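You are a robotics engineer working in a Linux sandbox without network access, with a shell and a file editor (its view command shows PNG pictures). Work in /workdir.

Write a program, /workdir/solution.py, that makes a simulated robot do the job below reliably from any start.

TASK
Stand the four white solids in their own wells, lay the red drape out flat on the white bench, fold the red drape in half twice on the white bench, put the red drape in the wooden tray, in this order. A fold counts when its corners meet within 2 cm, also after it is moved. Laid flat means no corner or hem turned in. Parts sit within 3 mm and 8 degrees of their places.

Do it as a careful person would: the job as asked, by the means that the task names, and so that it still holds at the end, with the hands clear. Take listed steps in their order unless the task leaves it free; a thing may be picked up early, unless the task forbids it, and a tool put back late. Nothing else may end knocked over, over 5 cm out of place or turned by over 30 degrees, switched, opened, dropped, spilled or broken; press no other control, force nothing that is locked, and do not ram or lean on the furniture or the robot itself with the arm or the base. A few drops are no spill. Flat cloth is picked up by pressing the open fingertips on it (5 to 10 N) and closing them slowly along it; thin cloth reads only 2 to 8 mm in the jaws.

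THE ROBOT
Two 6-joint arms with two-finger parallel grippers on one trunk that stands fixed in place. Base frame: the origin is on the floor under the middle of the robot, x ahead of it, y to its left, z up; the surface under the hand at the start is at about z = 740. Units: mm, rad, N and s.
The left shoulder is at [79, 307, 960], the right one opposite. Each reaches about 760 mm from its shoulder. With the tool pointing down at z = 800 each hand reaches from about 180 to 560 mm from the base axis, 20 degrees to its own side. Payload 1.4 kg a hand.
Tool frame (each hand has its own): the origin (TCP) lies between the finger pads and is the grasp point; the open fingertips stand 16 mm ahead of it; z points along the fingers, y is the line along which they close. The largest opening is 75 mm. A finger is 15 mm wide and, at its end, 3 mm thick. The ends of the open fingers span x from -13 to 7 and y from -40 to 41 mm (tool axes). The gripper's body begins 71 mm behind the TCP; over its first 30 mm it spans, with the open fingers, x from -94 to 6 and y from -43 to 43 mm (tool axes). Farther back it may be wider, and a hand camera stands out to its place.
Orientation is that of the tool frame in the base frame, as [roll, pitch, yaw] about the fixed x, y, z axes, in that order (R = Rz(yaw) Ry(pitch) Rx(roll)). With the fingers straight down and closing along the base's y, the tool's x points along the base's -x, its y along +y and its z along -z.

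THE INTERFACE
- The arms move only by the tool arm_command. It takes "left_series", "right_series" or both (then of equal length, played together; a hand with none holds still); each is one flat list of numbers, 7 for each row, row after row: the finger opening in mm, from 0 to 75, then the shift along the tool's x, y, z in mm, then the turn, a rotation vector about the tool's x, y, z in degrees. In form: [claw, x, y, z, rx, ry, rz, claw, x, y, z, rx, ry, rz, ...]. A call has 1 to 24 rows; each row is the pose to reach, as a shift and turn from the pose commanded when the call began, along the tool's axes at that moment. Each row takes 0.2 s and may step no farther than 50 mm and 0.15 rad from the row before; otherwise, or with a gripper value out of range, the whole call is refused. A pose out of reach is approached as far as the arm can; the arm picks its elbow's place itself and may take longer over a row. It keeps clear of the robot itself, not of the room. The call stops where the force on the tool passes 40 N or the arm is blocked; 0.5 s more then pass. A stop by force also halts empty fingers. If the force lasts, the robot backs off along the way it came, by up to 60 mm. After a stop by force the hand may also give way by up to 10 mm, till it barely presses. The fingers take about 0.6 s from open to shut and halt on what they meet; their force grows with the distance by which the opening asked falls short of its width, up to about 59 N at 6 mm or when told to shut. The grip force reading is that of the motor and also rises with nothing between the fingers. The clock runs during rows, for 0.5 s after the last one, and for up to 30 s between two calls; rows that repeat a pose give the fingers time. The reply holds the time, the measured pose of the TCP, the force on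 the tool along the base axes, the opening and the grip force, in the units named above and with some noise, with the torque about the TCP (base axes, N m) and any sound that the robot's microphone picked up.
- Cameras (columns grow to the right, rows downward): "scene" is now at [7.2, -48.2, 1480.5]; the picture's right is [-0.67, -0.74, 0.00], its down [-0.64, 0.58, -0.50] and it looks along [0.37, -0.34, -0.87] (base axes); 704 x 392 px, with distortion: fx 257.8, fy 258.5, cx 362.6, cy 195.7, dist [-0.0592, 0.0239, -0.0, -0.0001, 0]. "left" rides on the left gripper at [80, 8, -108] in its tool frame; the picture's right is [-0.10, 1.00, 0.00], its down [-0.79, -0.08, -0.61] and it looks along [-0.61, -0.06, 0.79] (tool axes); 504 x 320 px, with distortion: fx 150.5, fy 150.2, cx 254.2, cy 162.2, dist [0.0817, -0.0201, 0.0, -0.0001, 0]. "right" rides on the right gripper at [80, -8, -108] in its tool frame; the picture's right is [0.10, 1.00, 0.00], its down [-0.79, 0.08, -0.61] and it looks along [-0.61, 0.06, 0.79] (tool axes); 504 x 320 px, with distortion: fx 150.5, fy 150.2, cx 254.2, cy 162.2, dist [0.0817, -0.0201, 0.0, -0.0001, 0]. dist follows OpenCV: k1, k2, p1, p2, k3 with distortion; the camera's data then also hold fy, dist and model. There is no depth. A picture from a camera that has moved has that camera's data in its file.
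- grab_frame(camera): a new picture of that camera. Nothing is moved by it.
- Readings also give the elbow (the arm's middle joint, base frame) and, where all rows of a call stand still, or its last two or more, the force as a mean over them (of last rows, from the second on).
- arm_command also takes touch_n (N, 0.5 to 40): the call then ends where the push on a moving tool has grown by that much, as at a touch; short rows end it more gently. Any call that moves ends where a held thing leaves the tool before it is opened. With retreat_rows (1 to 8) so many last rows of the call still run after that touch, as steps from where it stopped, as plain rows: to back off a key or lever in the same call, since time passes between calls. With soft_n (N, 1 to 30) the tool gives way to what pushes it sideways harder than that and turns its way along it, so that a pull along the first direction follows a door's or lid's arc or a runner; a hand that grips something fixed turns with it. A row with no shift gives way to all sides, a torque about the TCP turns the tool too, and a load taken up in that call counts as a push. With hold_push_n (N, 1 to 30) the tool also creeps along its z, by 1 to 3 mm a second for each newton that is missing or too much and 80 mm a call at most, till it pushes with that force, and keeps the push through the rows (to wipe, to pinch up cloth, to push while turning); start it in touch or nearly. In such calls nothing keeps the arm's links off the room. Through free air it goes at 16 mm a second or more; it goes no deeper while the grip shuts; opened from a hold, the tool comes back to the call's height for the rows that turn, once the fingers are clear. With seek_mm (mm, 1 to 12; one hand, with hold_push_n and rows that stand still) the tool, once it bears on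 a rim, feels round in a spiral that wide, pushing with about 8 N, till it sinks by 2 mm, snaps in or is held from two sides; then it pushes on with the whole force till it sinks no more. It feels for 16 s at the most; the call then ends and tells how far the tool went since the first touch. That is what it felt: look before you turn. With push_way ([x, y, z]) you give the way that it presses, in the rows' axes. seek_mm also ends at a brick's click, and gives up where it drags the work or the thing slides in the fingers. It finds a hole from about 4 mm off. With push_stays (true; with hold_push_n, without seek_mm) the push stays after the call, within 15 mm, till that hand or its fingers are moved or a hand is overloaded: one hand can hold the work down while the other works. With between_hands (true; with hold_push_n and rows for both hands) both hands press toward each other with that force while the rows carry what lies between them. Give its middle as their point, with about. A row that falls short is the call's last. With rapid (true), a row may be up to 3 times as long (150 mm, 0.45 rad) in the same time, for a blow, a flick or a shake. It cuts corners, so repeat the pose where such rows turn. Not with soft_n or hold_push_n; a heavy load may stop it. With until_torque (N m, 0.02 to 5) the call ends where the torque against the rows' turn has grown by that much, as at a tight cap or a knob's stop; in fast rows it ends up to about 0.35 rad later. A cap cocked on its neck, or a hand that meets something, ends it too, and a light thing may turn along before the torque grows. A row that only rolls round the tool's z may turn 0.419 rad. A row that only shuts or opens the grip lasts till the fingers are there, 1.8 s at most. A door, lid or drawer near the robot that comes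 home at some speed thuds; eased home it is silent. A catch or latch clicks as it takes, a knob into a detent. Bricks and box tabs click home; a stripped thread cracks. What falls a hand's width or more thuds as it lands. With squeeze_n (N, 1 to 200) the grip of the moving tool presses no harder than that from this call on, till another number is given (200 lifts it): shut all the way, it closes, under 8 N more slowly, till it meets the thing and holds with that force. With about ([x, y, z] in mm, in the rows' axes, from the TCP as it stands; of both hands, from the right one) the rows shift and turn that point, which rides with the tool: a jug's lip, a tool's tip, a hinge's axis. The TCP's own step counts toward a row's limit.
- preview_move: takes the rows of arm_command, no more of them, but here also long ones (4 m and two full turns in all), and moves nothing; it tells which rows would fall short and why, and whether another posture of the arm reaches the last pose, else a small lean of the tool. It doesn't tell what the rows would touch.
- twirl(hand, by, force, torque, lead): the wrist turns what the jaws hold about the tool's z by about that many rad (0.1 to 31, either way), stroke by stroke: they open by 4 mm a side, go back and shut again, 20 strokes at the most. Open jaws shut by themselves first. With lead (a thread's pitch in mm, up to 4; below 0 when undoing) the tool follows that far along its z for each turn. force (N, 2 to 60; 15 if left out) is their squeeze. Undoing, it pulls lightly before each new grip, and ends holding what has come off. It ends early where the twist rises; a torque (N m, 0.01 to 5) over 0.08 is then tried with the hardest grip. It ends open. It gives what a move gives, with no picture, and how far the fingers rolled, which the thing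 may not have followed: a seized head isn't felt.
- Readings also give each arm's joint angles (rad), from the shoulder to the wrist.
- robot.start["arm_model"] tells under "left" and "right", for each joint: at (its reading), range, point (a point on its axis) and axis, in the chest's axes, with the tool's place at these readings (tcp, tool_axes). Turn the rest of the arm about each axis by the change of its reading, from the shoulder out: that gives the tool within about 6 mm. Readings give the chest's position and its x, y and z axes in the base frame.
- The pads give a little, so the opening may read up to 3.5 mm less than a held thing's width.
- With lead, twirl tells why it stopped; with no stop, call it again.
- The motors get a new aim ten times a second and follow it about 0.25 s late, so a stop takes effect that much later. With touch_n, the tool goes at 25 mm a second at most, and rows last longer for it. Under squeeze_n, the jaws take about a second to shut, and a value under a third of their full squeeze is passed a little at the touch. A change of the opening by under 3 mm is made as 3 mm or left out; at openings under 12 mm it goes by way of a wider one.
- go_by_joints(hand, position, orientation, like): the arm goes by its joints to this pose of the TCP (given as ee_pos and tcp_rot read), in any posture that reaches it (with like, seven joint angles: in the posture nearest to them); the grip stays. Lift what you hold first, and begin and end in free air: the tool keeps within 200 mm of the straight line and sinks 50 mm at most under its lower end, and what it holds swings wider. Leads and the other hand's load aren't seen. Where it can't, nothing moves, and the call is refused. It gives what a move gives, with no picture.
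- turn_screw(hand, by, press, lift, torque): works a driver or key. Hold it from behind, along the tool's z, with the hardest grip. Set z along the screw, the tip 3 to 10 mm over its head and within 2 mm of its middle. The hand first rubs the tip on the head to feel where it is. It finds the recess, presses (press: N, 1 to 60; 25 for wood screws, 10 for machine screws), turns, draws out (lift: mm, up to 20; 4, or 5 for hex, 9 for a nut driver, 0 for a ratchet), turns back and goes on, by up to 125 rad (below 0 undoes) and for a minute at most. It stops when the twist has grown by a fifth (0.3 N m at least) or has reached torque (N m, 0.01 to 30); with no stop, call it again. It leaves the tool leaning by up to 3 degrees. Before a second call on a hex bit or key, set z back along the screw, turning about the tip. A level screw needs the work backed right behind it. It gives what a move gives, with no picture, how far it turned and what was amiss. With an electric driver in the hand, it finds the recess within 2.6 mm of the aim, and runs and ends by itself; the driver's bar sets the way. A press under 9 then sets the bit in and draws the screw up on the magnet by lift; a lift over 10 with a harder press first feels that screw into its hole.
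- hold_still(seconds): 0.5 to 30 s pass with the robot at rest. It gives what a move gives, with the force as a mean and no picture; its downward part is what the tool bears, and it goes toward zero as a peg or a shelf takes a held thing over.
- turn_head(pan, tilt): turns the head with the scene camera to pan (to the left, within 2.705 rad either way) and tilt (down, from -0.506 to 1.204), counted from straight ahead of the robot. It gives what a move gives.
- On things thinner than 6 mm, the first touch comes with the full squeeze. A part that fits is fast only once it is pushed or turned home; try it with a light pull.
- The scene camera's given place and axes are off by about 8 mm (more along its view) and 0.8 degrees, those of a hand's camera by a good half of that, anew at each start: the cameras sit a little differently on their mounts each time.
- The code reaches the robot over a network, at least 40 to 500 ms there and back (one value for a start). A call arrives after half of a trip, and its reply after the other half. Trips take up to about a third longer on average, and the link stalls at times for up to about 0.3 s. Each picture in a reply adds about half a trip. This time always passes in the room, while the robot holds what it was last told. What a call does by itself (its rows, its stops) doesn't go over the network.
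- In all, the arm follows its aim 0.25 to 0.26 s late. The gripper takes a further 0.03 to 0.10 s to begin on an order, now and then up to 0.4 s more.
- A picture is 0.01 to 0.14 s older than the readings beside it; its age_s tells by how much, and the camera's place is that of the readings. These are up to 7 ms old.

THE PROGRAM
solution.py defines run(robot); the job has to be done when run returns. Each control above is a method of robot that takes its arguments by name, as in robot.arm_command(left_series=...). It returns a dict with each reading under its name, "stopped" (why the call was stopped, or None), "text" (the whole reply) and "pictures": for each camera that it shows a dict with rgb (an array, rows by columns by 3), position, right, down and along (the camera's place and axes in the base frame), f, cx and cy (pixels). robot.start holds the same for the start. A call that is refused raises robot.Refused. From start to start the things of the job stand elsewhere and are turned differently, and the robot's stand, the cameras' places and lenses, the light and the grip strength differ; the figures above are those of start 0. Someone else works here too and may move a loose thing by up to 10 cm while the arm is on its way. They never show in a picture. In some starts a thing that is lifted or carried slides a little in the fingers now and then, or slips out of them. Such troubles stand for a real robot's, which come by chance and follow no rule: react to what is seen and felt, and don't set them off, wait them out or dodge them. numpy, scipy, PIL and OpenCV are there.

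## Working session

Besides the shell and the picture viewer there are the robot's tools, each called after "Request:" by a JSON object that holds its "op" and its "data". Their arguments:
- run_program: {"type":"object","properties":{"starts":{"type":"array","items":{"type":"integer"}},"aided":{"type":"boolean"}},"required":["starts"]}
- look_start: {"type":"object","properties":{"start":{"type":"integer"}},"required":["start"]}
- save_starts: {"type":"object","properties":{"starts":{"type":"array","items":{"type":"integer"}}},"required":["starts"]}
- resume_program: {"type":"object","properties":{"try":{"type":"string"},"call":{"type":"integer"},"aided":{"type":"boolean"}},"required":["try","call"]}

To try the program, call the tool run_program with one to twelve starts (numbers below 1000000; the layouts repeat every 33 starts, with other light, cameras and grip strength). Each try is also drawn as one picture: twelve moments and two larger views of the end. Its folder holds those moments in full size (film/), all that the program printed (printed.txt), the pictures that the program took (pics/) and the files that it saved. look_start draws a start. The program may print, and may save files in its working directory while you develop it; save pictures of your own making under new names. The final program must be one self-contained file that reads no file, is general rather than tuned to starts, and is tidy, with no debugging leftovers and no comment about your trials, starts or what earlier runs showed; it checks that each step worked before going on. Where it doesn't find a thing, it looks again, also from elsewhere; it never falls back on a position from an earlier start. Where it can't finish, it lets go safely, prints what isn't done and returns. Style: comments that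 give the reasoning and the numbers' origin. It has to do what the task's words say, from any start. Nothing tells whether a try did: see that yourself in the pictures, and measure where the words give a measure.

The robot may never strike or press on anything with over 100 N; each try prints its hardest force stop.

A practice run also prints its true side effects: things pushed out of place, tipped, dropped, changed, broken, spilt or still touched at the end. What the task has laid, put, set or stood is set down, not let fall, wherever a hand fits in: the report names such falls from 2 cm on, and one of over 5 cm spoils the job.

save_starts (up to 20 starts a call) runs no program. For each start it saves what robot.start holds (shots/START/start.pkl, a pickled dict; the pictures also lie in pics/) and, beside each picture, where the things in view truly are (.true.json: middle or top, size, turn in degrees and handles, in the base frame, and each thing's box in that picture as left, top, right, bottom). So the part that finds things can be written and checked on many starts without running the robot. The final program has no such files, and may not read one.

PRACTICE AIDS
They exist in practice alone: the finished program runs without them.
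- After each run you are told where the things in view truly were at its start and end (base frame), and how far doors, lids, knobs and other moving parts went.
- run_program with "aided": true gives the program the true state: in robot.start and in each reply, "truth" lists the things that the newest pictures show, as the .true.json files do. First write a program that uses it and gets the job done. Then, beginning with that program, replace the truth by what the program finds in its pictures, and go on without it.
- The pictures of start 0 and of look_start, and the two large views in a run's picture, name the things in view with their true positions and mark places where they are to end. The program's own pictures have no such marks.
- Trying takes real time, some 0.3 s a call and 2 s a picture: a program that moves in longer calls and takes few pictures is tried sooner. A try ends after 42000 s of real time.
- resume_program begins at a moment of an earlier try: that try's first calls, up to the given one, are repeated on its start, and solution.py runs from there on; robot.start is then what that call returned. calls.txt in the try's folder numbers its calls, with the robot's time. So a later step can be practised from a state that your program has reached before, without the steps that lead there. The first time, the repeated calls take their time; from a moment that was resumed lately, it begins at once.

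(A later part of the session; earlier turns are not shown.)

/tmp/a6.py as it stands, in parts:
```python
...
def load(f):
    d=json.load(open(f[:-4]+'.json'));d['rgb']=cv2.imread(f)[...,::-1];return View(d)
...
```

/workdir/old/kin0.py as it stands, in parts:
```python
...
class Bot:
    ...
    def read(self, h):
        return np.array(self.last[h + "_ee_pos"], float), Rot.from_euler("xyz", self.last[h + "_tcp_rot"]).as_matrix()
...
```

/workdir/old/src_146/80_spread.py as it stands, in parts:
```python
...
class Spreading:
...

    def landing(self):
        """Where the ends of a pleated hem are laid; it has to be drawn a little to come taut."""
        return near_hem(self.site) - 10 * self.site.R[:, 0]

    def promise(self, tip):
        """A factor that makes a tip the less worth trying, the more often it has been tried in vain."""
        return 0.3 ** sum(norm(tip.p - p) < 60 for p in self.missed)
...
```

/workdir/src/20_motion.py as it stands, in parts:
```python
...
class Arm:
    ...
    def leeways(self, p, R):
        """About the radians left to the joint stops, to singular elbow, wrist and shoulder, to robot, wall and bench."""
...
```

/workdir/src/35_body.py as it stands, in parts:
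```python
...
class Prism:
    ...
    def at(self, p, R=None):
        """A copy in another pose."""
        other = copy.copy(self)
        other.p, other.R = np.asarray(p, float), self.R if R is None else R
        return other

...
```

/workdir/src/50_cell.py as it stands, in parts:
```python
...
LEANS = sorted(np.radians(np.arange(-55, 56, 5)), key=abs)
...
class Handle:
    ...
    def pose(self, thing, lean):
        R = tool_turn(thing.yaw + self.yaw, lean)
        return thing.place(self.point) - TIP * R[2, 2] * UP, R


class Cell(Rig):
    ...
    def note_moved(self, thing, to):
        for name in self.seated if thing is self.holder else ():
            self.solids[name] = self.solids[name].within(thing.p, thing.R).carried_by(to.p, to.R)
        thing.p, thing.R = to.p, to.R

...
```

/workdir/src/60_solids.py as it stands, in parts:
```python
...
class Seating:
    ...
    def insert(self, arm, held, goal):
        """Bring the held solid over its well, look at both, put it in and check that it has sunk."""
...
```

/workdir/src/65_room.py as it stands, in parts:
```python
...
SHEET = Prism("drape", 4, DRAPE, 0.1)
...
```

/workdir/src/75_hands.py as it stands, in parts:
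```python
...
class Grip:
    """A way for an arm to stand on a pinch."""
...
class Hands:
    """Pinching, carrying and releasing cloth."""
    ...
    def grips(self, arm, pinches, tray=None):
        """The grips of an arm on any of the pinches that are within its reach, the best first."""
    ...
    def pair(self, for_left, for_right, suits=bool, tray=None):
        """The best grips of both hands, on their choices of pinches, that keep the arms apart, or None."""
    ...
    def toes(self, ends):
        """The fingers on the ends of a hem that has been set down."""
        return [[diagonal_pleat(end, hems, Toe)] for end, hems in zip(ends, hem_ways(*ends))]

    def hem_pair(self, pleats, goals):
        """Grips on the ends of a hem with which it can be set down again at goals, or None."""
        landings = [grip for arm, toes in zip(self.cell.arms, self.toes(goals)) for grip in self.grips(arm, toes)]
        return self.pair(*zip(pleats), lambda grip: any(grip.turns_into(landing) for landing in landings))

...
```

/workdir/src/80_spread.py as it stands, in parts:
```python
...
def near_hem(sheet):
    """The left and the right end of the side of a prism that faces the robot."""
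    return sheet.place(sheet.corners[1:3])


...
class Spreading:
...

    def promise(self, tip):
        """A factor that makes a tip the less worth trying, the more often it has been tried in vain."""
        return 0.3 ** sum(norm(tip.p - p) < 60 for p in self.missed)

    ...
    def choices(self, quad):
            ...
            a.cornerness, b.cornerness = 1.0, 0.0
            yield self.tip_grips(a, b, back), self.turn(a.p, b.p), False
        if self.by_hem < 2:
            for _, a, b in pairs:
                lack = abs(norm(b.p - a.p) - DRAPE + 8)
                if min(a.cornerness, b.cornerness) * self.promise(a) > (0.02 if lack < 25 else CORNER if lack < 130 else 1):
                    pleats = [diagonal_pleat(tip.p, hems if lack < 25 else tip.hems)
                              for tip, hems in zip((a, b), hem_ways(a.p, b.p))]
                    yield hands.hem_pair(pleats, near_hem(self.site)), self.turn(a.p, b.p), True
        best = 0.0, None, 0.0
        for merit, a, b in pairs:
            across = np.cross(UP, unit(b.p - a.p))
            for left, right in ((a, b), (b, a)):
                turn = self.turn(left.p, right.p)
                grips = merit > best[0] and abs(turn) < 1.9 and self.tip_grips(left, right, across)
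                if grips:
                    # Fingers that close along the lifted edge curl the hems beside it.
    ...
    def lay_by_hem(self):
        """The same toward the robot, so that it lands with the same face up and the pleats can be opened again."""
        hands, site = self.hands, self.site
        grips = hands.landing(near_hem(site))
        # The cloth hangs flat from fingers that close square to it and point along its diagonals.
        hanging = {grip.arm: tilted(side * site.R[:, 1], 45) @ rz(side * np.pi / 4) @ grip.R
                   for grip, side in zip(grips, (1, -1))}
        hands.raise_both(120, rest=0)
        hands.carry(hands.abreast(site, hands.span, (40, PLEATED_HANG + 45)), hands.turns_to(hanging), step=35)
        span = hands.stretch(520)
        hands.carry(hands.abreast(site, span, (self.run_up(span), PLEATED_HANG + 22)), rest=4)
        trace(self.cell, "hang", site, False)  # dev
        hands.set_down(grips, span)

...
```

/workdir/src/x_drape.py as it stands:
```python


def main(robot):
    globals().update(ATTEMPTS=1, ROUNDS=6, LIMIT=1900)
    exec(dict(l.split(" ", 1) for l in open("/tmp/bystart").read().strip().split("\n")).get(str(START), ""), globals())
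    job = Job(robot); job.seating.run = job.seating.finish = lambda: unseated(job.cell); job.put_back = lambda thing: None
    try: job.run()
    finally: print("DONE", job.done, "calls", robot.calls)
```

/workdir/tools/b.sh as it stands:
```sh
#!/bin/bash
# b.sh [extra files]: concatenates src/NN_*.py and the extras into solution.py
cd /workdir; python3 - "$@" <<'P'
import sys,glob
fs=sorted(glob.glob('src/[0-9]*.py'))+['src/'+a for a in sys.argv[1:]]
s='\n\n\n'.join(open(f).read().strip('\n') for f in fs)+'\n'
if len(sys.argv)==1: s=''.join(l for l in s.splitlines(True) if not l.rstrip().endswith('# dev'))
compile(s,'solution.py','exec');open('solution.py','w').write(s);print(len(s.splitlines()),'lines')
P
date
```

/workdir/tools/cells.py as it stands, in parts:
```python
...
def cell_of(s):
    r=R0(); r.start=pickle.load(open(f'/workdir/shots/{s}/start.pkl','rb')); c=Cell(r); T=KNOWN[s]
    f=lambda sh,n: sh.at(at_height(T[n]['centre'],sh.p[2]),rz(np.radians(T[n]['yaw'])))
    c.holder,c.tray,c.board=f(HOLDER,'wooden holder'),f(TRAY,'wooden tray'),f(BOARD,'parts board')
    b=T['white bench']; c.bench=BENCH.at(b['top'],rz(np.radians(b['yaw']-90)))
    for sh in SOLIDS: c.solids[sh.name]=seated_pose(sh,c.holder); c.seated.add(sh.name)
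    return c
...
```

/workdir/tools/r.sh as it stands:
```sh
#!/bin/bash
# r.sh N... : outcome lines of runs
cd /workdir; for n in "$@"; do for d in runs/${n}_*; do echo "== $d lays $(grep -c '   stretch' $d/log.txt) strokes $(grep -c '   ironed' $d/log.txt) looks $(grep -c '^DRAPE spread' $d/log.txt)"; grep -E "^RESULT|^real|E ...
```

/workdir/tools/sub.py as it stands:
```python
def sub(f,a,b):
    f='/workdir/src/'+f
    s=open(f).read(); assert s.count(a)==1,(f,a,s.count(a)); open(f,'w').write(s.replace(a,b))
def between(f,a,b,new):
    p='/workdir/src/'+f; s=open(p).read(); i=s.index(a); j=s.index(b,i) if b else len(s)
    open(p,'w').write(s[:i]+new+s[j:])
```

```bash
cd /workdir && grep -n "def tool_turn" -A12 src/10_kin.py; grep -n "LEANS" src/*.py | head -3; grep -n "def ease" -A16 src/50_cell.py; grep -h "^site" runs/145_start{0,4,12}/log.txt; cat > /tmp/c.py <<'EOF'
exec(open('/workdir/tools/cells.py').read())
import builtins
def print(*a): pass
SITES=pickle.load(open('/workdir/tools/sites.pkl','rb'))
for s in (4,12):
    c=cell_of(s); h=Hands(c)
    for a in c.arms: a.wall = c.bench.R[:, 0], c.bench.R[:, 0] @ c.bench.p + c.bench.across / 2
    site=SHEET.at(*SITES[s][:2])
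    for k,g in zip((c.holder,c.tray),SITES[s][2]): c.note_moved(k,k.at(*g))
    for a,t in zip(c.arms,h.toes(near_hem(site))):
        builtins.print(s,a.hand,t[0].p,[(np.degrees([x.yaw,x.lean]).round().tolist(),round(float(x.merit),2)) for x in h.grips(a,t)][:8])
        for lean in LEANS[::2]:
            g=Grip(a,t[0],t[0].yaw,lean); builtins.print('  ',round(np.degrees(lean)),(a.leeways(*g.pose())*100).round())
EOF
python3 /tmp/c.py
```

```text
66:def tool_turn(yaw, lean=0.0):
67-    """Fingers down and closing across the heading yaw, their tips leaning toward it."""
68-    return rz(yaw) @ ry(np.pi - lean)
69-
70-
71-def hand_balls(claw):
72-    """Balls (x, y, z, radius in the tool frame) that cover the fingers, their roots, body and camera."""
73-    # Cuts through a finger: z, the x of its sloping edge, half its thickness.
74-    cuts = [(15, -8, 1), (2, -17, 2), (-12, -26, 3), (-26, -36, 5), (-40, -45, 8), (-58, -58, 11)]
75-    balls = [(x, s * (claw / 2 + r), z, r) for z, edge, r in cuts
76-             for x in np.linspace(edge + r, 6 - r / 2, 3) for s in (-1, 1)]
77-    balls += [(-79, s * (claw / 2 + 4.5), -64, 22) for s in (-1, 1)]
78-    balls += [(x, y, -94, 26) for x in (-74, -20) for y in (-22, 22)]
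src/50_cell.py:3:LEANS = sorted(np.radians(np.arange(-55, 56, 5)), key=abs)
src/50_cell.py:239:            for lean in LEANS:
src/60_solids.py:117:            for lean in [0.0] if solid.name == BALL.name else LEANS:
107:    def ease(self, arm, p, R, balls, obstacles):
108-        """The least margin of a pose and of the way up from it: 0 for none, near 1 for ample."""
109-        if R[2, 2] > -0.4 or norm(p - arm.shoulder) > 780:
110-            return -9.0
111-        margin = arm.leeway(p, R) / 0.2
112-        if margin > 0:
113-            centres, radii = p + balls[:, :3] @ R.T, balls[:, 3]
114-            # The farther back on the hand, the less exactly its place is known.
115-            ample = 6 + 0.08 * norm(balls[:, :3])
116-            margin = min(1.0, margin, arm.leeway(p + LIFT * UP, R) / 0.2, self.wall_gap(centres, radii) / 40,
117-                         ((centres[:, 2] - BENCH_Z - radii) / ample).min())
118-            for thing in obstacles:
119-                gap = ((thing.gap(centres) - radii) / ample).min()
120-                margin = min(margin, 0.8 + gap / 5 if thing is self.heap else gap)  # the drape may be brushed
121-        # Of equals, take an upright hand with its wrist little rolled.
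122-        return margin - 0.3 * (1 + R[2, 2]) - 0.02 * abs(arm.joints(p, R)[5])
123-
site [ 420. -290.] 0 5.78 15 [array([24., 84.]), array([-104. ,   34.7])]
site [ 460. -310.] 15 4.63 1 [array([72.,  0.]), array([-34.7, -17.3])]
site [ 460. -300.] 15 1.97 3 [array([0., 0.]), array([-69.3,   0. ])]
4 left [ 247.48 -208.85  740.  ] []
   0 [184.  97. 104.  65. 146. -16.  24. 118. 151. -12. 257.  80.]
   5 [182.  91.  89.  51. 139. -19.  17. 111. 154. -16. 256.  90.]
   10 [179.  81.  69.  34. 133. -23.   7. 104. 158. -18. 255.  99.]
   15 [177.  58.  21.   3. 126. -27. -18.  98. 161. -19. 254. 108.]
   20 [174.  57.  21.  -4. 120. -31. -34.  92. 165. -22. 254. 107.]
   25 [172.  56.  21. -11. 115. -36. -51.  86. 169. -27. 253.  92.]
   30 [170.  55.  21. -18. 110. -41. -68.  81. 172. -31. 252.  75.]
   35 [169.  54.  21. -25. 105. -46. -85.  76. 176. -34. 251.  58.]
   40 [ 167.   52.   21.  -32.  101.  -52. -102.   72.  180.  -28.  250.   40.]
   45 [ 165.   50.   21.  -40.   97.  -58. -119.   69.  184.  -30.  249.   21.]
   50 [ 164.   48.   21.  -48.   94.  -64. -136.   65.  187.  -33.  248.    2.]
   55 [ 163.   46.   21.  -56.   91.  -71. -152.   63.  191.  -35.  247.  -17.]
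4 right [ 328.85 -512.52  740.  ] [([-30.0, 0.0], 0.45), ([-30.0, -5.0], 0.44), ([-30.0, 5.0], 0.44), ([-30.0, -10.0], 0.44), ([-30.0, 10.0], 0.44), ([-30.0, -15.0], 0.43), ([-30.0, 15.0], 0.43), ([-30.0, 20.0], 0.41)]
   0 [182. 157.  86. 106. 142. -84.  80. 113.  86.  47.  88.  80.]
   5 [183. 152.  96.  91. 144. -85.  75. 115.  91.  54.  83.  90.]
   10 [184. 146. 107.  78. 146. -85.  70. 117.  97.  59.  78.  99.]
   15 [185. 140. 118.  64. 148. -85.  64. 119. 102.  64.  73. 108.]
   20 [186. 133. 130.  51. 149. -86.  58. 121. 107.  70.  69. 107.]
   25 [187. 125. 143.  38. 151. -86.  52. 122. 113.  76.  65.  92.]
   30 [188. 117. 146.  25. 152. -87.  45. 124. 118.  82.  62.  75.]
   35 [189. 108. 133.  11. 154. -87.  39. 125. 123.  88.  60.  58.]
   40 [190.  99. 118.  -3. 152. -88.  31. 124. 128.  95.  58.  40.]
   45 [190.  88. 101. -17. 151. -89.  23. 122. 132.  85.  56.  21.]
   50 [191.  76.  81. -33. 150. -90.  13. 121. 137.  69.  55.   2.]
   55 [192.  59.  53. -54. 149. -90.  -1. 120. 141.  47.  55. -17.]
12 left [ 247.48 -198.85  740.  ] []
   0 [185. 102. 112.  69. 146. -15.  28. 118. 148. -11. 261.  80.]
   5 [182.  96.  99.  56. 139. -19.  22. 111. 151. -15. 260.  90.]
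   10 [180.  88.  82.  41. 133. -22.  13. 104. 154. -18. 259.  99.]
   15 [177.  76.  58.  22. 126. -26.   1.  98. 158. -19. 258. 108.]
   20 [175.  57.  21.  -4. 120. -30. -25.  92. 162. -21. 257. 107.]
   25 [173.  56.  21. -10. 115. -35. -41.  86. 165. -25. 256.  92.]
   30 [171.  55.  21. -17. 110. -40. -58.  81. 169. -29. 255.  75.]
   35 [169.  54.  21. -25. 105. -46. -75.  76. 173. -33. 254.  58.]
   40 [167.  52.  21. -32. 101. -51. -92.  72. 177. -28. 253.  40.]
   45 [ 166.   50.   21.  -40.   97.  -58. -109.   68.  181.  -29.  253.   21.]
   50 [ 164.   48.   21.  -48.   94.  -64. -126.   65.  184.  -32.  252.    2.]
   55 [ 163.   46.   21.  -56.   91.  -71. -142.   63.  188.  -35.  251.  -17.]
12 right [ 328.85 -502.52  740.  ] [([-30.0, 0.0], 0.45), ([-30.0, -5.0], 0.44), ([-30.0, 5.0], 0.44), ([-30.0, -10.0], 0.44), ([-30.0, 10.0], 0.44), ([-30.0, -15.0], 0.43), ([-30.0, 15.0], 0.43), ([-30.0, -20.0], 0.41)]
   0 [185. 159.  82. 107. 142. -87.  82. 113.  84.  43.  91.  80.]
   5 [186. 154.  93.  93. 144. -87.  77. 115.  89.  49.  86.  90.]
   10 [187. 148. 104.  79. 145. -87.  71. 117.  95.  54.  81.  99.]
   15 [187. 142. 115.  66. 147. -87.  66. 118. 100.  60.  77. 108.]
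   20 [188. 135. 127.  53. 149. -88.  60. 120. 105.  65.  72. 107.]
   25 [189. 127. 139.  40. 150. -88.  54. 121. 111.  71.  69.  92.]
   30 [190. 119. 151.  27. 151. -88.  48. 123. 116.  78.  66.  75.]
   35 [191. 111. 137.  13. 153. -89.  41. 124. 121.  84.  63.  58.]
   40 [191. 101. 123.  -0. 153. -89.  34. 125. 126.  90.  61.  40.]
   45 [192.  91. 107. -14. 152. -90.  26. 124. 130.  88.  60.  21.]
   50 [193.  79.  89. -29. 151. -91.  17. 123. 135.  73.  59.   2.]
   55 [193.  65.  65. -47. 150. -91.   5. 122. 139.  55.  59. -17.]
```

```bash
cd /workdir && cat > /tmp/e.py <<'EOF'
import sys; sys.path.insert(0,'tools')
from sub import *
sub("80_spread.py", "    def promise", '''    def landing(self):
        """Where the ends of a hem are set down: on the site's near side, or as little beyond as both hands need."""
        places = (near_hem(self.site) + shift * self.site.R[:, 0] for shift in range(0, 61, 10))
        return next((ends for ends in places if self.hands.pair(*self.hands.toes(ends))), near_hem(self.site))

    def promise''')
sub("80_spread.py", "hands.hem_pair(pleats, near_hem(self.site))", "hands.hem_pair(pleats, self.landing())")
sub("80_spread.py", "hands.landing(near_hem(site))", "hands.landing(self.landing())")
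EOF
python3 /tmp/e.py && tools/b.sh x_dev.py x_drape.py
```

```text
3194 lines
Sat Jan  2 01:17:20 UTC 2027
```

Request:
{"op": "run_program", "data": {"starts": [0,1,2,3,4,6,8,9,11,12], "aided": true}}

```text
start 0: the program ran to its end; ended at 516 s after 205 calls; force stops 0; side effects: drape tray was pushed out of place; picture: runs/147_start0/film.png
truly, at the start (base frame, mm): wooden holder middle [661.0, -84.0, 752.0], turned -14.0 degrees; white cube middle [446.0, 107.0, 770.0], turned -65.0 degrees; white cylinder middle [517.0, 72.0, 783.0], turned -159.0 degrees; white six-sided prism middle [587.0, 165.0, 779.0], turned -21.0 degrees; white ball middle [507.0, 202.0, 774.0], turned -136.0 degrees; red drape middle [317.0, -185.0, 758.0], its own corners [[366.0, -192.0, 741.0], [332.0, -60.0, 741.0], [288.0, -206.0, 748.0], [332.0, -317.0, 741.0]], 23% lying open; white bench top [450.0, -252.0, 740.0], turned 45.0 degrees; parts board middle [504.0, 144.0, 747.0], turned -136.0 degrees; wooden tray middle [86.0, -474.0, 754.0], turned -145.0 degrees
truly, at the end (base frame, mm): wooden holder middle [690.0, -8.0, 752.0], turned -15.0 degrees; white cube middle [446.0, 107.0, 770.0], turned -65.0 degrees; white cylinder middle [517.0, 72.0, 783.0], turned -159.0 degrees; white six-sided prism middle [587.0, 165.0, 779.0], turned -21.0 degrees; red drape middle [398.0, -201.0, 742.0], its own corners [[484.0, 12.0, 741.0], [518.0, -35.0, 741.0], [446.0, -420.0, 752.0], [497.0, -385.0, 741.0]], 53% lying open; white bench top [450.0, -252.0, 740.0], turned 45.0 degrees; parts board middle [504.0, 144.0, 747.0], turned -136.0 degrees; wooden tray middle [-13.0, -433.0, 754.0], turned -136.0 degrees

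start 1: the program ran to its end; ended at 396 s after 179 calls; force stops 0; side effects: drape is still touched; picture: runs/147_start1/film.png
truly, at the start (base frame, mm): wooden holder middle [511.0, 524.0, 752.0], turned 50.0 degrees; white cube middle [234.0, 455.0, 770.0], turned -93.0 degrees; white cylinder middle [388.0, 456.0, 764.0], turned -86.0 degrees; white six-sided prism middle [321.0, 588.0, 776.0], turned -102.0 degrees; white ball middle [238.0, 539.0, 774.0], turned -93.0 degrees; red drape middle [443.0, 166.0, 758.0], its own corners [[483.0, 195.0, 740.0], [377.0, 268.0, 745.0], [440.0, 133.0, 741.0], [558.0, 116.0, 741.0]], 23% lying open; drape tray top [326.0, -211.0, 745.0], turned -95.0 degrees; parts board middle [276.0, 494.0, 747.0], turned -93.0 degrees; wooden tray middle [326.0, -211.0, 754.0], turned -95.0 degrees
truly, at the end (base frame, mm): wooden holder middle [511.0, 524.0, 752.0], turned 50.0 degrees; white cube middle [234.0, 455.0, 770.0], turned -93.0 degrees; white cylinder middle [388.0, 456.0, 764.0], turned -86.0 degrees; white six-sided prism middle [321.0, 588.0, 776.0], turned -102.0 degrees; white ball middle [238.0, 539.0, 774.0], turned -93.0 degrees; red drape middle [454.0, 146.0, 744.0], its own corners [[651.0, 314.0, 741.0], [342.0, 310.0, 742.0], [369.0, -24.0, 741.0], [594.0, -70.0, 748.0]], 71% lying open; white bench top [496.0, 190.0, 740.0], turned 90.0 degrees; drape tray top [328.0, -224.0, 745.0], turned -95.0 degrees; parts board middle [276.0, 494.0, 747.0], turned -93.0 degrees; wooden tray middle [328.0, -224.0, 754.0], turned -95.0 degrees

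start 2: the program ran to its end; ended at 401 s after 184 calls; force stops 0; side effects: drape tray was pushed out of place; picture: runs/147_start2/film.png
truly, at the start (base frame, mm): wooden holder middle [477.0, 643.0, 752.0], turned 172.0 degrees; white cube middle [232.0, 491.0, 770.0], turned -103.0 degrees; white cylinder middle [347.0, 537.0, 780.0], turned -168.0 degrees; white six-sided prism middle [307.0, 627.0, 776.0], turned 104.0 degrees; white ball middle [220.0, 584.0, 774.0], turned -98.0 degrees; red drape middle [452.0, 211.0, 764.0], its own corners [[482.0, 237.0, 741.0], [381.0, 309.0, 741.0], [442.0, 174.0, 742.0], [541.0, 133.0, 741.0]], 22% lying open; white bench top [496.0, 240.0, 740.0], turned 90.0 degrees; drape tray top [363.0, -4.0, 745.0], turned -81.0 degrees; wooden tray middle [363.0, -4.0, 754.0], turned -81.0 degrees; parts board middle [254.0, 537.0, 747.0], turned -98.0 degrees
truly, at the end (base frame, mm): wooden holder middle [477.0, 643.0, 752.0], turned 172.0 degrees; white cube middle [232.0, 491.0, 770.0], turned -103.0 degrees; white cylinder middle [347.0, 537.0, 780.0], turned -168.0 degrees; white six-sided prism middle [307.0, 627.0, 776.0], turned 104.0 degrees; white ball middle [220.0, 584.0, 774.0], turned -98.0 degrees; red drape middle [449.0, 188.0, 745.0], its own corners [[286.0, 24.0, 741.0], [292.0, 394.0, 741.0], [620.0, 375.0, 741.0], [602.0, 5.0, 749.0]], 80% lying open; white bench top [496.0, 240.0, 740.0], turned 90.0 degrees; drape tray top [347.0, -191.0, 745.0], turned -81.0 degrees; parts board middle [254.0, 537.0, 747.0], turned -98.0 degrees

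start 3: the program ran to its end; ended at 412 s after 176 calls; force stops 0; side effects: drape is still touched; picture: runs/147_start3/film.png
truly, at the start (base frame, mm): wooden holder middle [518.0, 488.0, 752.0], turned 123.0 degrees; white cube middle [228.0, 381.0, 770.0], turned -77.0 degrees; white cylinder middle [336.0, 376.0, 783.0], turned 109.0 degrees; white six-sided prism middle [278.0, 503.0, 779.0], turned -68.0 degrees; white ball middle [209.0, 463.0, 774.0], turned -77.0 degrees; red drape middle [380.0, 122.0, 759.0], its own corners [[412.0, 154.0, 741.0], [303.0, 226.0, 741.0], [370.0, 54.0, 741.0], [491.0, 42.0, 741.0]], 25% lying open; white bench top [496.0, 140.0, 740.0], turned 90.0 degrees; drape tray top [343.0, -281.0, 745.0], turned -92.0 degrees; parts board middle [257.0, 431.0, 747.0], turned -77.0 degrees; wooden tray middle [343.0, -281.0, 754.0], turned -92.0 degrees
truly, at the end (base frame, mm): wooden holder middle [518.0, 488.0, 752.0], turned 123.0 degrees; white cube middle [228.0, 381.0, 770.0], turned -77.0 degrees; white cylinder middle [336.0, 376.0, 783.0], turned 109.0 degrees; white six-sided prism middle [278.0, 503.0, 779.0], turned -68.0 degrees; white ball middle [209.0, 463.0, 774.0], turned -77.0 degrees; red drape middle [474.0, 99.0, 752.0], its own corners [[351.0, 233.0, 788.0], [594.0, 260.0, 741.0], [652.0, -96.0, 754.0], [362.0, -51.0, 768.0]], 75% lying open; white bench top [496.0, 140.0, 740.0], turned 90.0 degrees; drape tray top [343.0, -281.0, 745.0], turned -92.0 degrees; parts board middle [257.0, 431.0, 747.0], turned -77.0 degrees; wooden tray middle [343.0, -281.0, 754.0], turned -92.0 degrees

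start 4: the program ran to its end; ended at 536 s after 242 calls; force stops 0; side effects: drape is still touched; picture: runs/147_start4/film.png
truly, at the start (base frame, mm): wooden holder middle [675.0, -124.0, 752.0], turned -144.0 degrees; white cube middle [500.0, 125.0, 770.0], turned -140.0 degrees; white cylinder middle [552.0, 65.0, 783.0], turned -140.0 degrees; white six-sided prism middle [616.0, 119.0, 779.0], turned -140.0 degrees; white ball middle [564.0, 180.0, 774.0], turned -140.0 degrees; red drape middle [442.0, -210.0, 760.0], its own corners [[471.0, -201.0, 743.0], [428.0, -83.0, 741.0], [404.0, -267.0, 741.0], [458.0, -322.0, 741.0]], 24% lying open; white bench top [485.0, -287.0, 740.0], turned 45.0 degrees; wooden tray middle [97.0, -487.0, 754.0], turned -133.0 degrees
truly, at the end (base frame, mm): wooden holder middle [753.0, -109.0, 752.0], turned -142.0 degrees; white cylinder middle [552.0, 65.0, 783.0], turned -140.0 degrees; white six-sided prism middle [616.0, 119.0, 779.0], turned -140.0 degrees; white ball middle [564.0, 180.0, 774.0], turned -140.0 degrees; red drape middle [467.0, -248.0, 743.0], its own corners [[653.0, -184.0, 745.0], [644.0, -172.0, 743.0], [430.0, -433.0, 746.0], [421.0, -447.0, 741.0]], 46% lying open; white bench top [485.0, -287.0, 740.0], turned 45.0 degrees; drape tray top [65.0, -508.0, 745.0], turned -133.0 degrees; parts board middle [558.0, 122.0, 747.0], turned -140.0 degrees

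start 6: the program ran to its end; ended at 459 s after 189 calls; force stops 0; side effects: drape tray was pushed out of place; picture: runs/147_start6/film.png
truly, at the start (base frame, mm): wooden holder middle [494.0, 431.0, 752.0], turned -25.0 degrees; white cube middle [221.0, 424.0, 770.0], turned -101.0 degrees; white cylinder middle [289.0, 375.0, 783.0], turned 150.0 degrees; white six-sided prism middle [345.0, 509.0, 779.0], turned 170.0 degrees; white ball middle [238.0, 506.0, 774.0], turned -101.0 degrees; red drape middle [393.0, 151.0, 759.0], its own corners [[430.0, 183.0, 740.0], [327.0, 264.0, 741.0], [404.0, 106.0, 741.0], [517.0, 75.0, 741.0]], 22% lying open; white bench top [496.0, 140.0, 740.0], turned 90.0 degrees; drape tray top [375.0, -179.0, 745.0], turned -82.0 degrees; parts board middle [269.0, 457.0, 747.0], turned -101.0 degrees; wooden tray middle [375.0, -179.0, 754.0], turned -82.0 degrees
truly, at the end (base frame, mm): wooden holder middle [494.0, 431.0, 752.0], turned -25.0 degrees; white cube middle [221.0, 424.0, 770.0], turned -101.0 degrees; white cylinder middle [289.0, 375.0, 783.0], turned 150.0 degrees; white six-sided prism middle [345.0, 509.0, 779.0], turned 170.0 degrees; white ball middle [238.0, 506.0, 774.0], turned -101.0 degrees; red drape middle [501.0, 112.0, 747.0], its own corners [[428.0, 303.0, 750.0], [615.0, 244.0, 742.0], [579.0, -43.0, 755.0], [458.0, 8.0, 741.0]], 57% lying open; white bench top [496.0, 140.0, 740.0], turned 90.0 degrees; drape tray top [380.0, -317.0, 745.0], turned -82.0 degrees; parts board middle [269.0, 457.0, 747.0], turned -101.0 degrees

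start 8: the program ran to its end; ended at 454 s after 209 calls; force stops 0; side effects: drape tray was pushed out of place; picture: runs/147_start8/film.png
truly, at the start (base frame, mm): wooden holder middle [496.0, 481.0, 752.0], turned 59.0 degrees; white cube middle [223.0, 565.0, 770.0], turned -101.0 degrees; white cylinder middle [326.0, 507.0, 783.0], turned 50.0 degrees; white six-sided prism middle [317.0, 632.0, 779.0], turned -101.0 degrees; white ball middle [239.0, 647.0, 774.0], turned -101.0 degrees; red drape middle [423.0, 198.0, 763.0], its own corners [[479.0, 216.0, 741.0], [354.0, 290.0, 741.0], [411.0, 169.0, 741.0], [533.0, 114.0, 745.0]], 20% lying open; drape tray top [358.0, -39.0, 745.0], turned -81.0 degrees; wooden tray middle [358.0, -39.0, 754.0], turned -81.0 degrees; parts board middle [270.0, 598.0, 747.0], turned -101.0 degrees
truly, at the end (base frame, mm): wooden holder middle [496.0, 481.0, 752.0], turned 59.0 degrees; white cube middle [223.0, 565.0, 770.0], turned -101.0 degrees; white cylinder middle [326.0, 507.0, 783.0], turned 50.0 degrees; white six-sided prism middle [317.0, 632.0, 779.0], turned -101.0 degrees; white ball middle [239.0, 647.0, 774.0], turned -101.0 degrees; red drape middle [635.0, -1.0, 743.0], its own corners [[737.0, -86.0, 744.0], [739.0, -85.0, 745.0], [702.0, -102.0, 741.0], [739.0, -86.0, 741.0]], 27% lying open; white bench top [496.0, 240.0, 740.0], turned 90.0 degrees; drape tray top [358.0, -248.0, 745.0], turned -89.0 degrees; wooden tray middle [358.0, -248.0, 754.0], turned -89.0 degrees; parts board middle [270.0, 598.0, 747.0], turned -101.0 degrees

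start 9: the program ran to its end; ended at 469 s after 197 calls; force stops 0; side effects: drape tray was pushed out of place; drape is still touched; picture: runs/147_start9/film.png
truly, at the start (base frame, mm): wooden holder middle [477.0, 417.0, 752.0], turned -177.0 degrees; white cube middle [301.0, 442.0, 770.0], turned -180.0 degrees; white cylinder middle [270.0, 332.0, 764.0], turned 174.0 degrees; white six-sided prism middle [282.0, 503.0, 779.0], turned -89.0 degrees; white ball middle [202.0, 502.0, 774.0], turned -89.0 degrees; red drape middle [388.0, 149.0, 761.0], its own corners [[428.0, 183.0, 741.0], [303.0, 241.0, 741.0], [376.0, 89.0, 741.0], [492.0, 74.0, 741.0]], 22% lying open; white bench top [496.0, 140.0, 740.0], turned 90.0 degrees; drape tray top [376.0, -105.0, 745.0], turned -85.0 degrees; wooden tray middle [376.0, -105.0, 754.0], turned -85.0 degrees; parts board middle [242.0, 460.0, 747.0], turned -89.0 degrees
truly, at the end (base frame, mm): wooden holder middle [477.0, 417.0, 752.0], turned -177.0 degrees; white cube middle [301.0, 442.0, 770.0], turned -180.0 degrees; white cylinder middle [266.0, 339.0, 764.0], turned 172.0 degrees; white six-sided prism middle [282.0, 503.0, 779.0], turned -89.0 degrees; white ball middle [202.0, 502.0, 774.0], turned -89.0 degrees; red drape middle [440.0, 92.0, 741.0], its own corners [[236.0, 286.0, 742.0], [250.0, -109.0, 748.0], [640.0, -94.0, 749.0], [628.0, 285.0, 741.0]], 99% lying open; white bench top [496.0, 140.0, 740.0], turned 90.0 degrees; drape tray top [376.0, -293.0, 745.0], turned -89.0 degrees; parts board middle [242.0, 460.0, 747.0], turned -89.0 degrees; wooden tray middle [376.0, -293.0, 754.0], turned -89.0 degrees

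start 11: the program ran to its end; ended at 421 s after 171 calls; force stops 0; side effects: drape is still touched; picture: runs/147_start11/film.png
truly, at the start (base frame, mm): wooden holder middle [488.0, 548.0, 752.0], turned -85.0 degrees; white cube middle [242.0, 462.0, 768.0], turned -160.0 degrees; white cylinder middle [314.0, 492.0, 783.0], turned -144.0 degrees; white six-sided prism middle [353.0, 572.0, 776.0], turned 12.0 degrees; white ball middle [222.0, 594.0, 774.0], turned -88.0 degrees; red drape middle [423.0, 275.0, 759.0], its own corners [[461.0, 298.0, 740.0], [354.0, 370.0, 741.0], [413.0, 244.0, 743.0], [533.0, 193.0, 741.0]], 21% lying open; white bench top [496.0, 240.0, 740.0], turned 90.0 degrees; drape tray top [355.0, -187.0, 745.0], turned -96.0 degrees; parts board middle [263.0, 554.0, 747.0], turned -88.0 degrees; wooden tray middle [355.0, -187.0, 754.0], turned -96.0 degrees
truly, at the end (base frame, mm): wooden holder middle [488.0, 548.0, 752.0], turned -85.0 degrees; white cube middle [242.0, 462.0, 768.0], turned -160.0 degrees; white cylinder middle [314.0, 492.0, 783.0], turned -144.0 degrees; white six-sided prism middle [353.0, 572.0, 776.0], turned 12.0 degrees; white ball middle [222.0, 594.0, 774.0], turned -88.0 degrees; red drape middle [435.0, 177.0, 741.0], its own corners [[647.0, 348.0, 742.0], [265.0, 397.0, 752.0], [218.0, 6.0, 748.0], [608.0, -32.0, 743.0]], 98% lying open; white bench top [496.0, 240.0, 740.0], turned 90.0 degrees; drape tray top [355.0, -187.0, 745.0], turned -96.0 degrees; parts board middle [263.0, 554.0, 747.0], turned -88.0 degrees; wooden tray middle [355.0, -187.0, 754.0], turned -96.0 degrees

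start 12: the program ran to its end; ended at 483 s after 208 calls; force stops 0; side effects: drape tray was pushed out of place; picture: runs/147_start12/film.png
truly, at the start (base frame, mm): wooden holder middle [694.0, -7.0, 752.0], turned -88.0 degrees; white cube middle [471.0, 70.0, 770.0], turned 42.0 degrees; white cylinder middle [548.0, 86.0, 783.0], turned 43.0 degrees; white six-sided prism middle [617.0, 148.0, 776.0], turned 62.0 degrees; white ball middle [525.0, 169.0, 774.0], turned -136.0 degrees; red drape middle [408.0, -255.0, 760.0], its own corners [[449.0, -245.0, 741.0], [424.0, -126.0, 741.0], [361.0, -336.0, 741.0], [458.0, -386.0, 741.0]], 25% lying open; white bench top [485.0, -287.0, 740.0], turned 45.0 degrees; wooden tray middle [138.0, -466.0, 754.0], turned -143.0 degrees; parts board middle [523.0, 111.0, 747.0], turned -136.0 degrees
truly, at the end (base frame, mm): wooden holder middle [694.0, -7.0, 752.0], turned -88.0 degrees; white cube middle [471.0, 70.0, 770.0], turned 42.0 degrees; white cylinder middle [548.0, 86.0, 783.0], turned 43.0 degrees; white six-sided prism middle [617.0, 148.0, 776.0], turned 62.0 degrees; white ball middle [525.0, 169.0, 774.0], turned -136.0 degrees; red drape middle [382.0, -104.0, 750.0], its own corners [[472.0, -227.0, 750.0], [441.0, -61.0, 741.0], [387.0, -87.0, 741.0], [468.0, -214.0, 741.0]], 32% lying open; white bench top [485.0, -287.0, 740.0], turned 45.0 degrees; drape tray top [66.0, -463.0, 745.0], turned -143.0 degrees; wooden tray middle [66.0, -463.0, 754.0], turned -143.0 degrees; parts board middle [523.0, 111.0, 747.0], turned -136.0 degrees
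```

```bash
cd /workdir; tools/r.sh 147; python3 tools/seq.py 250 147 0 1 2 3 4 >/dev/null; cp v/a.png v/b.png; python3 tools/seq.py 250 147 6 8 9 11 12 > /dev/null
```

```text
== runs/147_start0 lays 4 strokes 0 looks 5
 ! left hand out of reach, approached as far as the arm can: row 2 (row 2: the arm would meet the other arm; short by 4.0 mm and 0.0 rad) [4
Taking the drape anew: left hand out of reach, approached as far as the arm can: row 2 (row 2: the arm would meet the other arm; short by 4.
flat [371 391 373 394] z [1 2 1 1] top 16.0 open 0.96 call 170 real 1556
fold1 [58 63] z [ 1 1 12 1] top 17.0 open 0.53 call 198 real 1886
DONE 2 calls 205
 if time.time() - T0 > LIMIT: raise TimeoutError("dev limit")
TimeoutError: dev limit
real 1901 cpu 43
== runs/147_start1 lays 5 strokes 0 looks 5
DONE 1 calls 179
 if time.time() - T0 > LIMIT: raise TimeoutError("dev limit")
TimeoutError: dev limit
real 1915 cpu 21
== runs/147_start11 lays 5 strokes 0 looks 5
DONE 1 calls 171
 if time.time() - T0 > LIMIT: raise TimeoutError("dev limit")
TimeoutError: dev limit
real 1913 cpu 20
== runs/147_start12 lays 5 strokes 0 looks 4
flat [387 382 380 379] z [10 3 7 1] top 15.0 open 0.96 call 140 real 1215
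fold1 [12 16] z [11 1 1 2] top 15.0 open 0.5 call 168 real 1481
DONE 2 calls 208
 if time.time() - T0 > LIMIT: raise TimeoutError("dev limit")
TimeoutError: dev limit
real 1913 cpu 23
== runs/147_start2 lays 5 strokes 0 looks 6
Giving this up: the drape would not lie flat.
DONE 1 calls 184
real 1739 cpu 23
== runs/147_start3 lays 5 strokes 0 looks 5
DONE 1 calls 176
 if time.time() - T0 > LIMIT: raise TimeoutError("dev limit")
TimeoutError: dev limit
real 1943 cpu 18
== runs/147_start4 lays 4 strokes 0 looks 4
flat [381 384 388 385] z [1 1 1 9] top 13.0 open 0.97 call 183 real 1455
fold1 [17 26] z [5 1 6 1] top 17.0 open 0.51 call 211 real 1691
DONE 2 calls 242
 if time.time() - T0 > LIMIT: raise TimeoutError("dev limit")
TimeoutError: dev limit
real 1940 cpu 21
== runs/147_start6 lays 5 strokes 0 looks 6
Giving this up: the drape would not lie flat.
DONE 1 calls 189
real 1672 cpu 22
== runs/147_start8 lays 4 strokes 0 looks 3
flat [391 384 388 382] z [1 1 4 1] top 10.0 open 0.95 call 124 real 1075
fold1 [7 7] z [3 4 5 1] top 12.0 open 0.5 call 153 real 1326
fold2 40 z [4 5 1 1] top 24.0 open 0.27 call 196 real 1798
DONE 3 calls 209
 if time.time() - T0 > LIMIT: raise TimeoutError("dev limit")
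TimeoutError: dev limit
real 1904 cpu 23
== runs/147_start9 lays 5 strokes 0 looks 5
DONE 1 calls 197
 if time.time() - T0 > LIMIT: raise TimeoutError("dev limit")
TimeoutError: dev limit
real 1906 cpu 22
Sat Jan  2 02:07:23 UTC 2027
```

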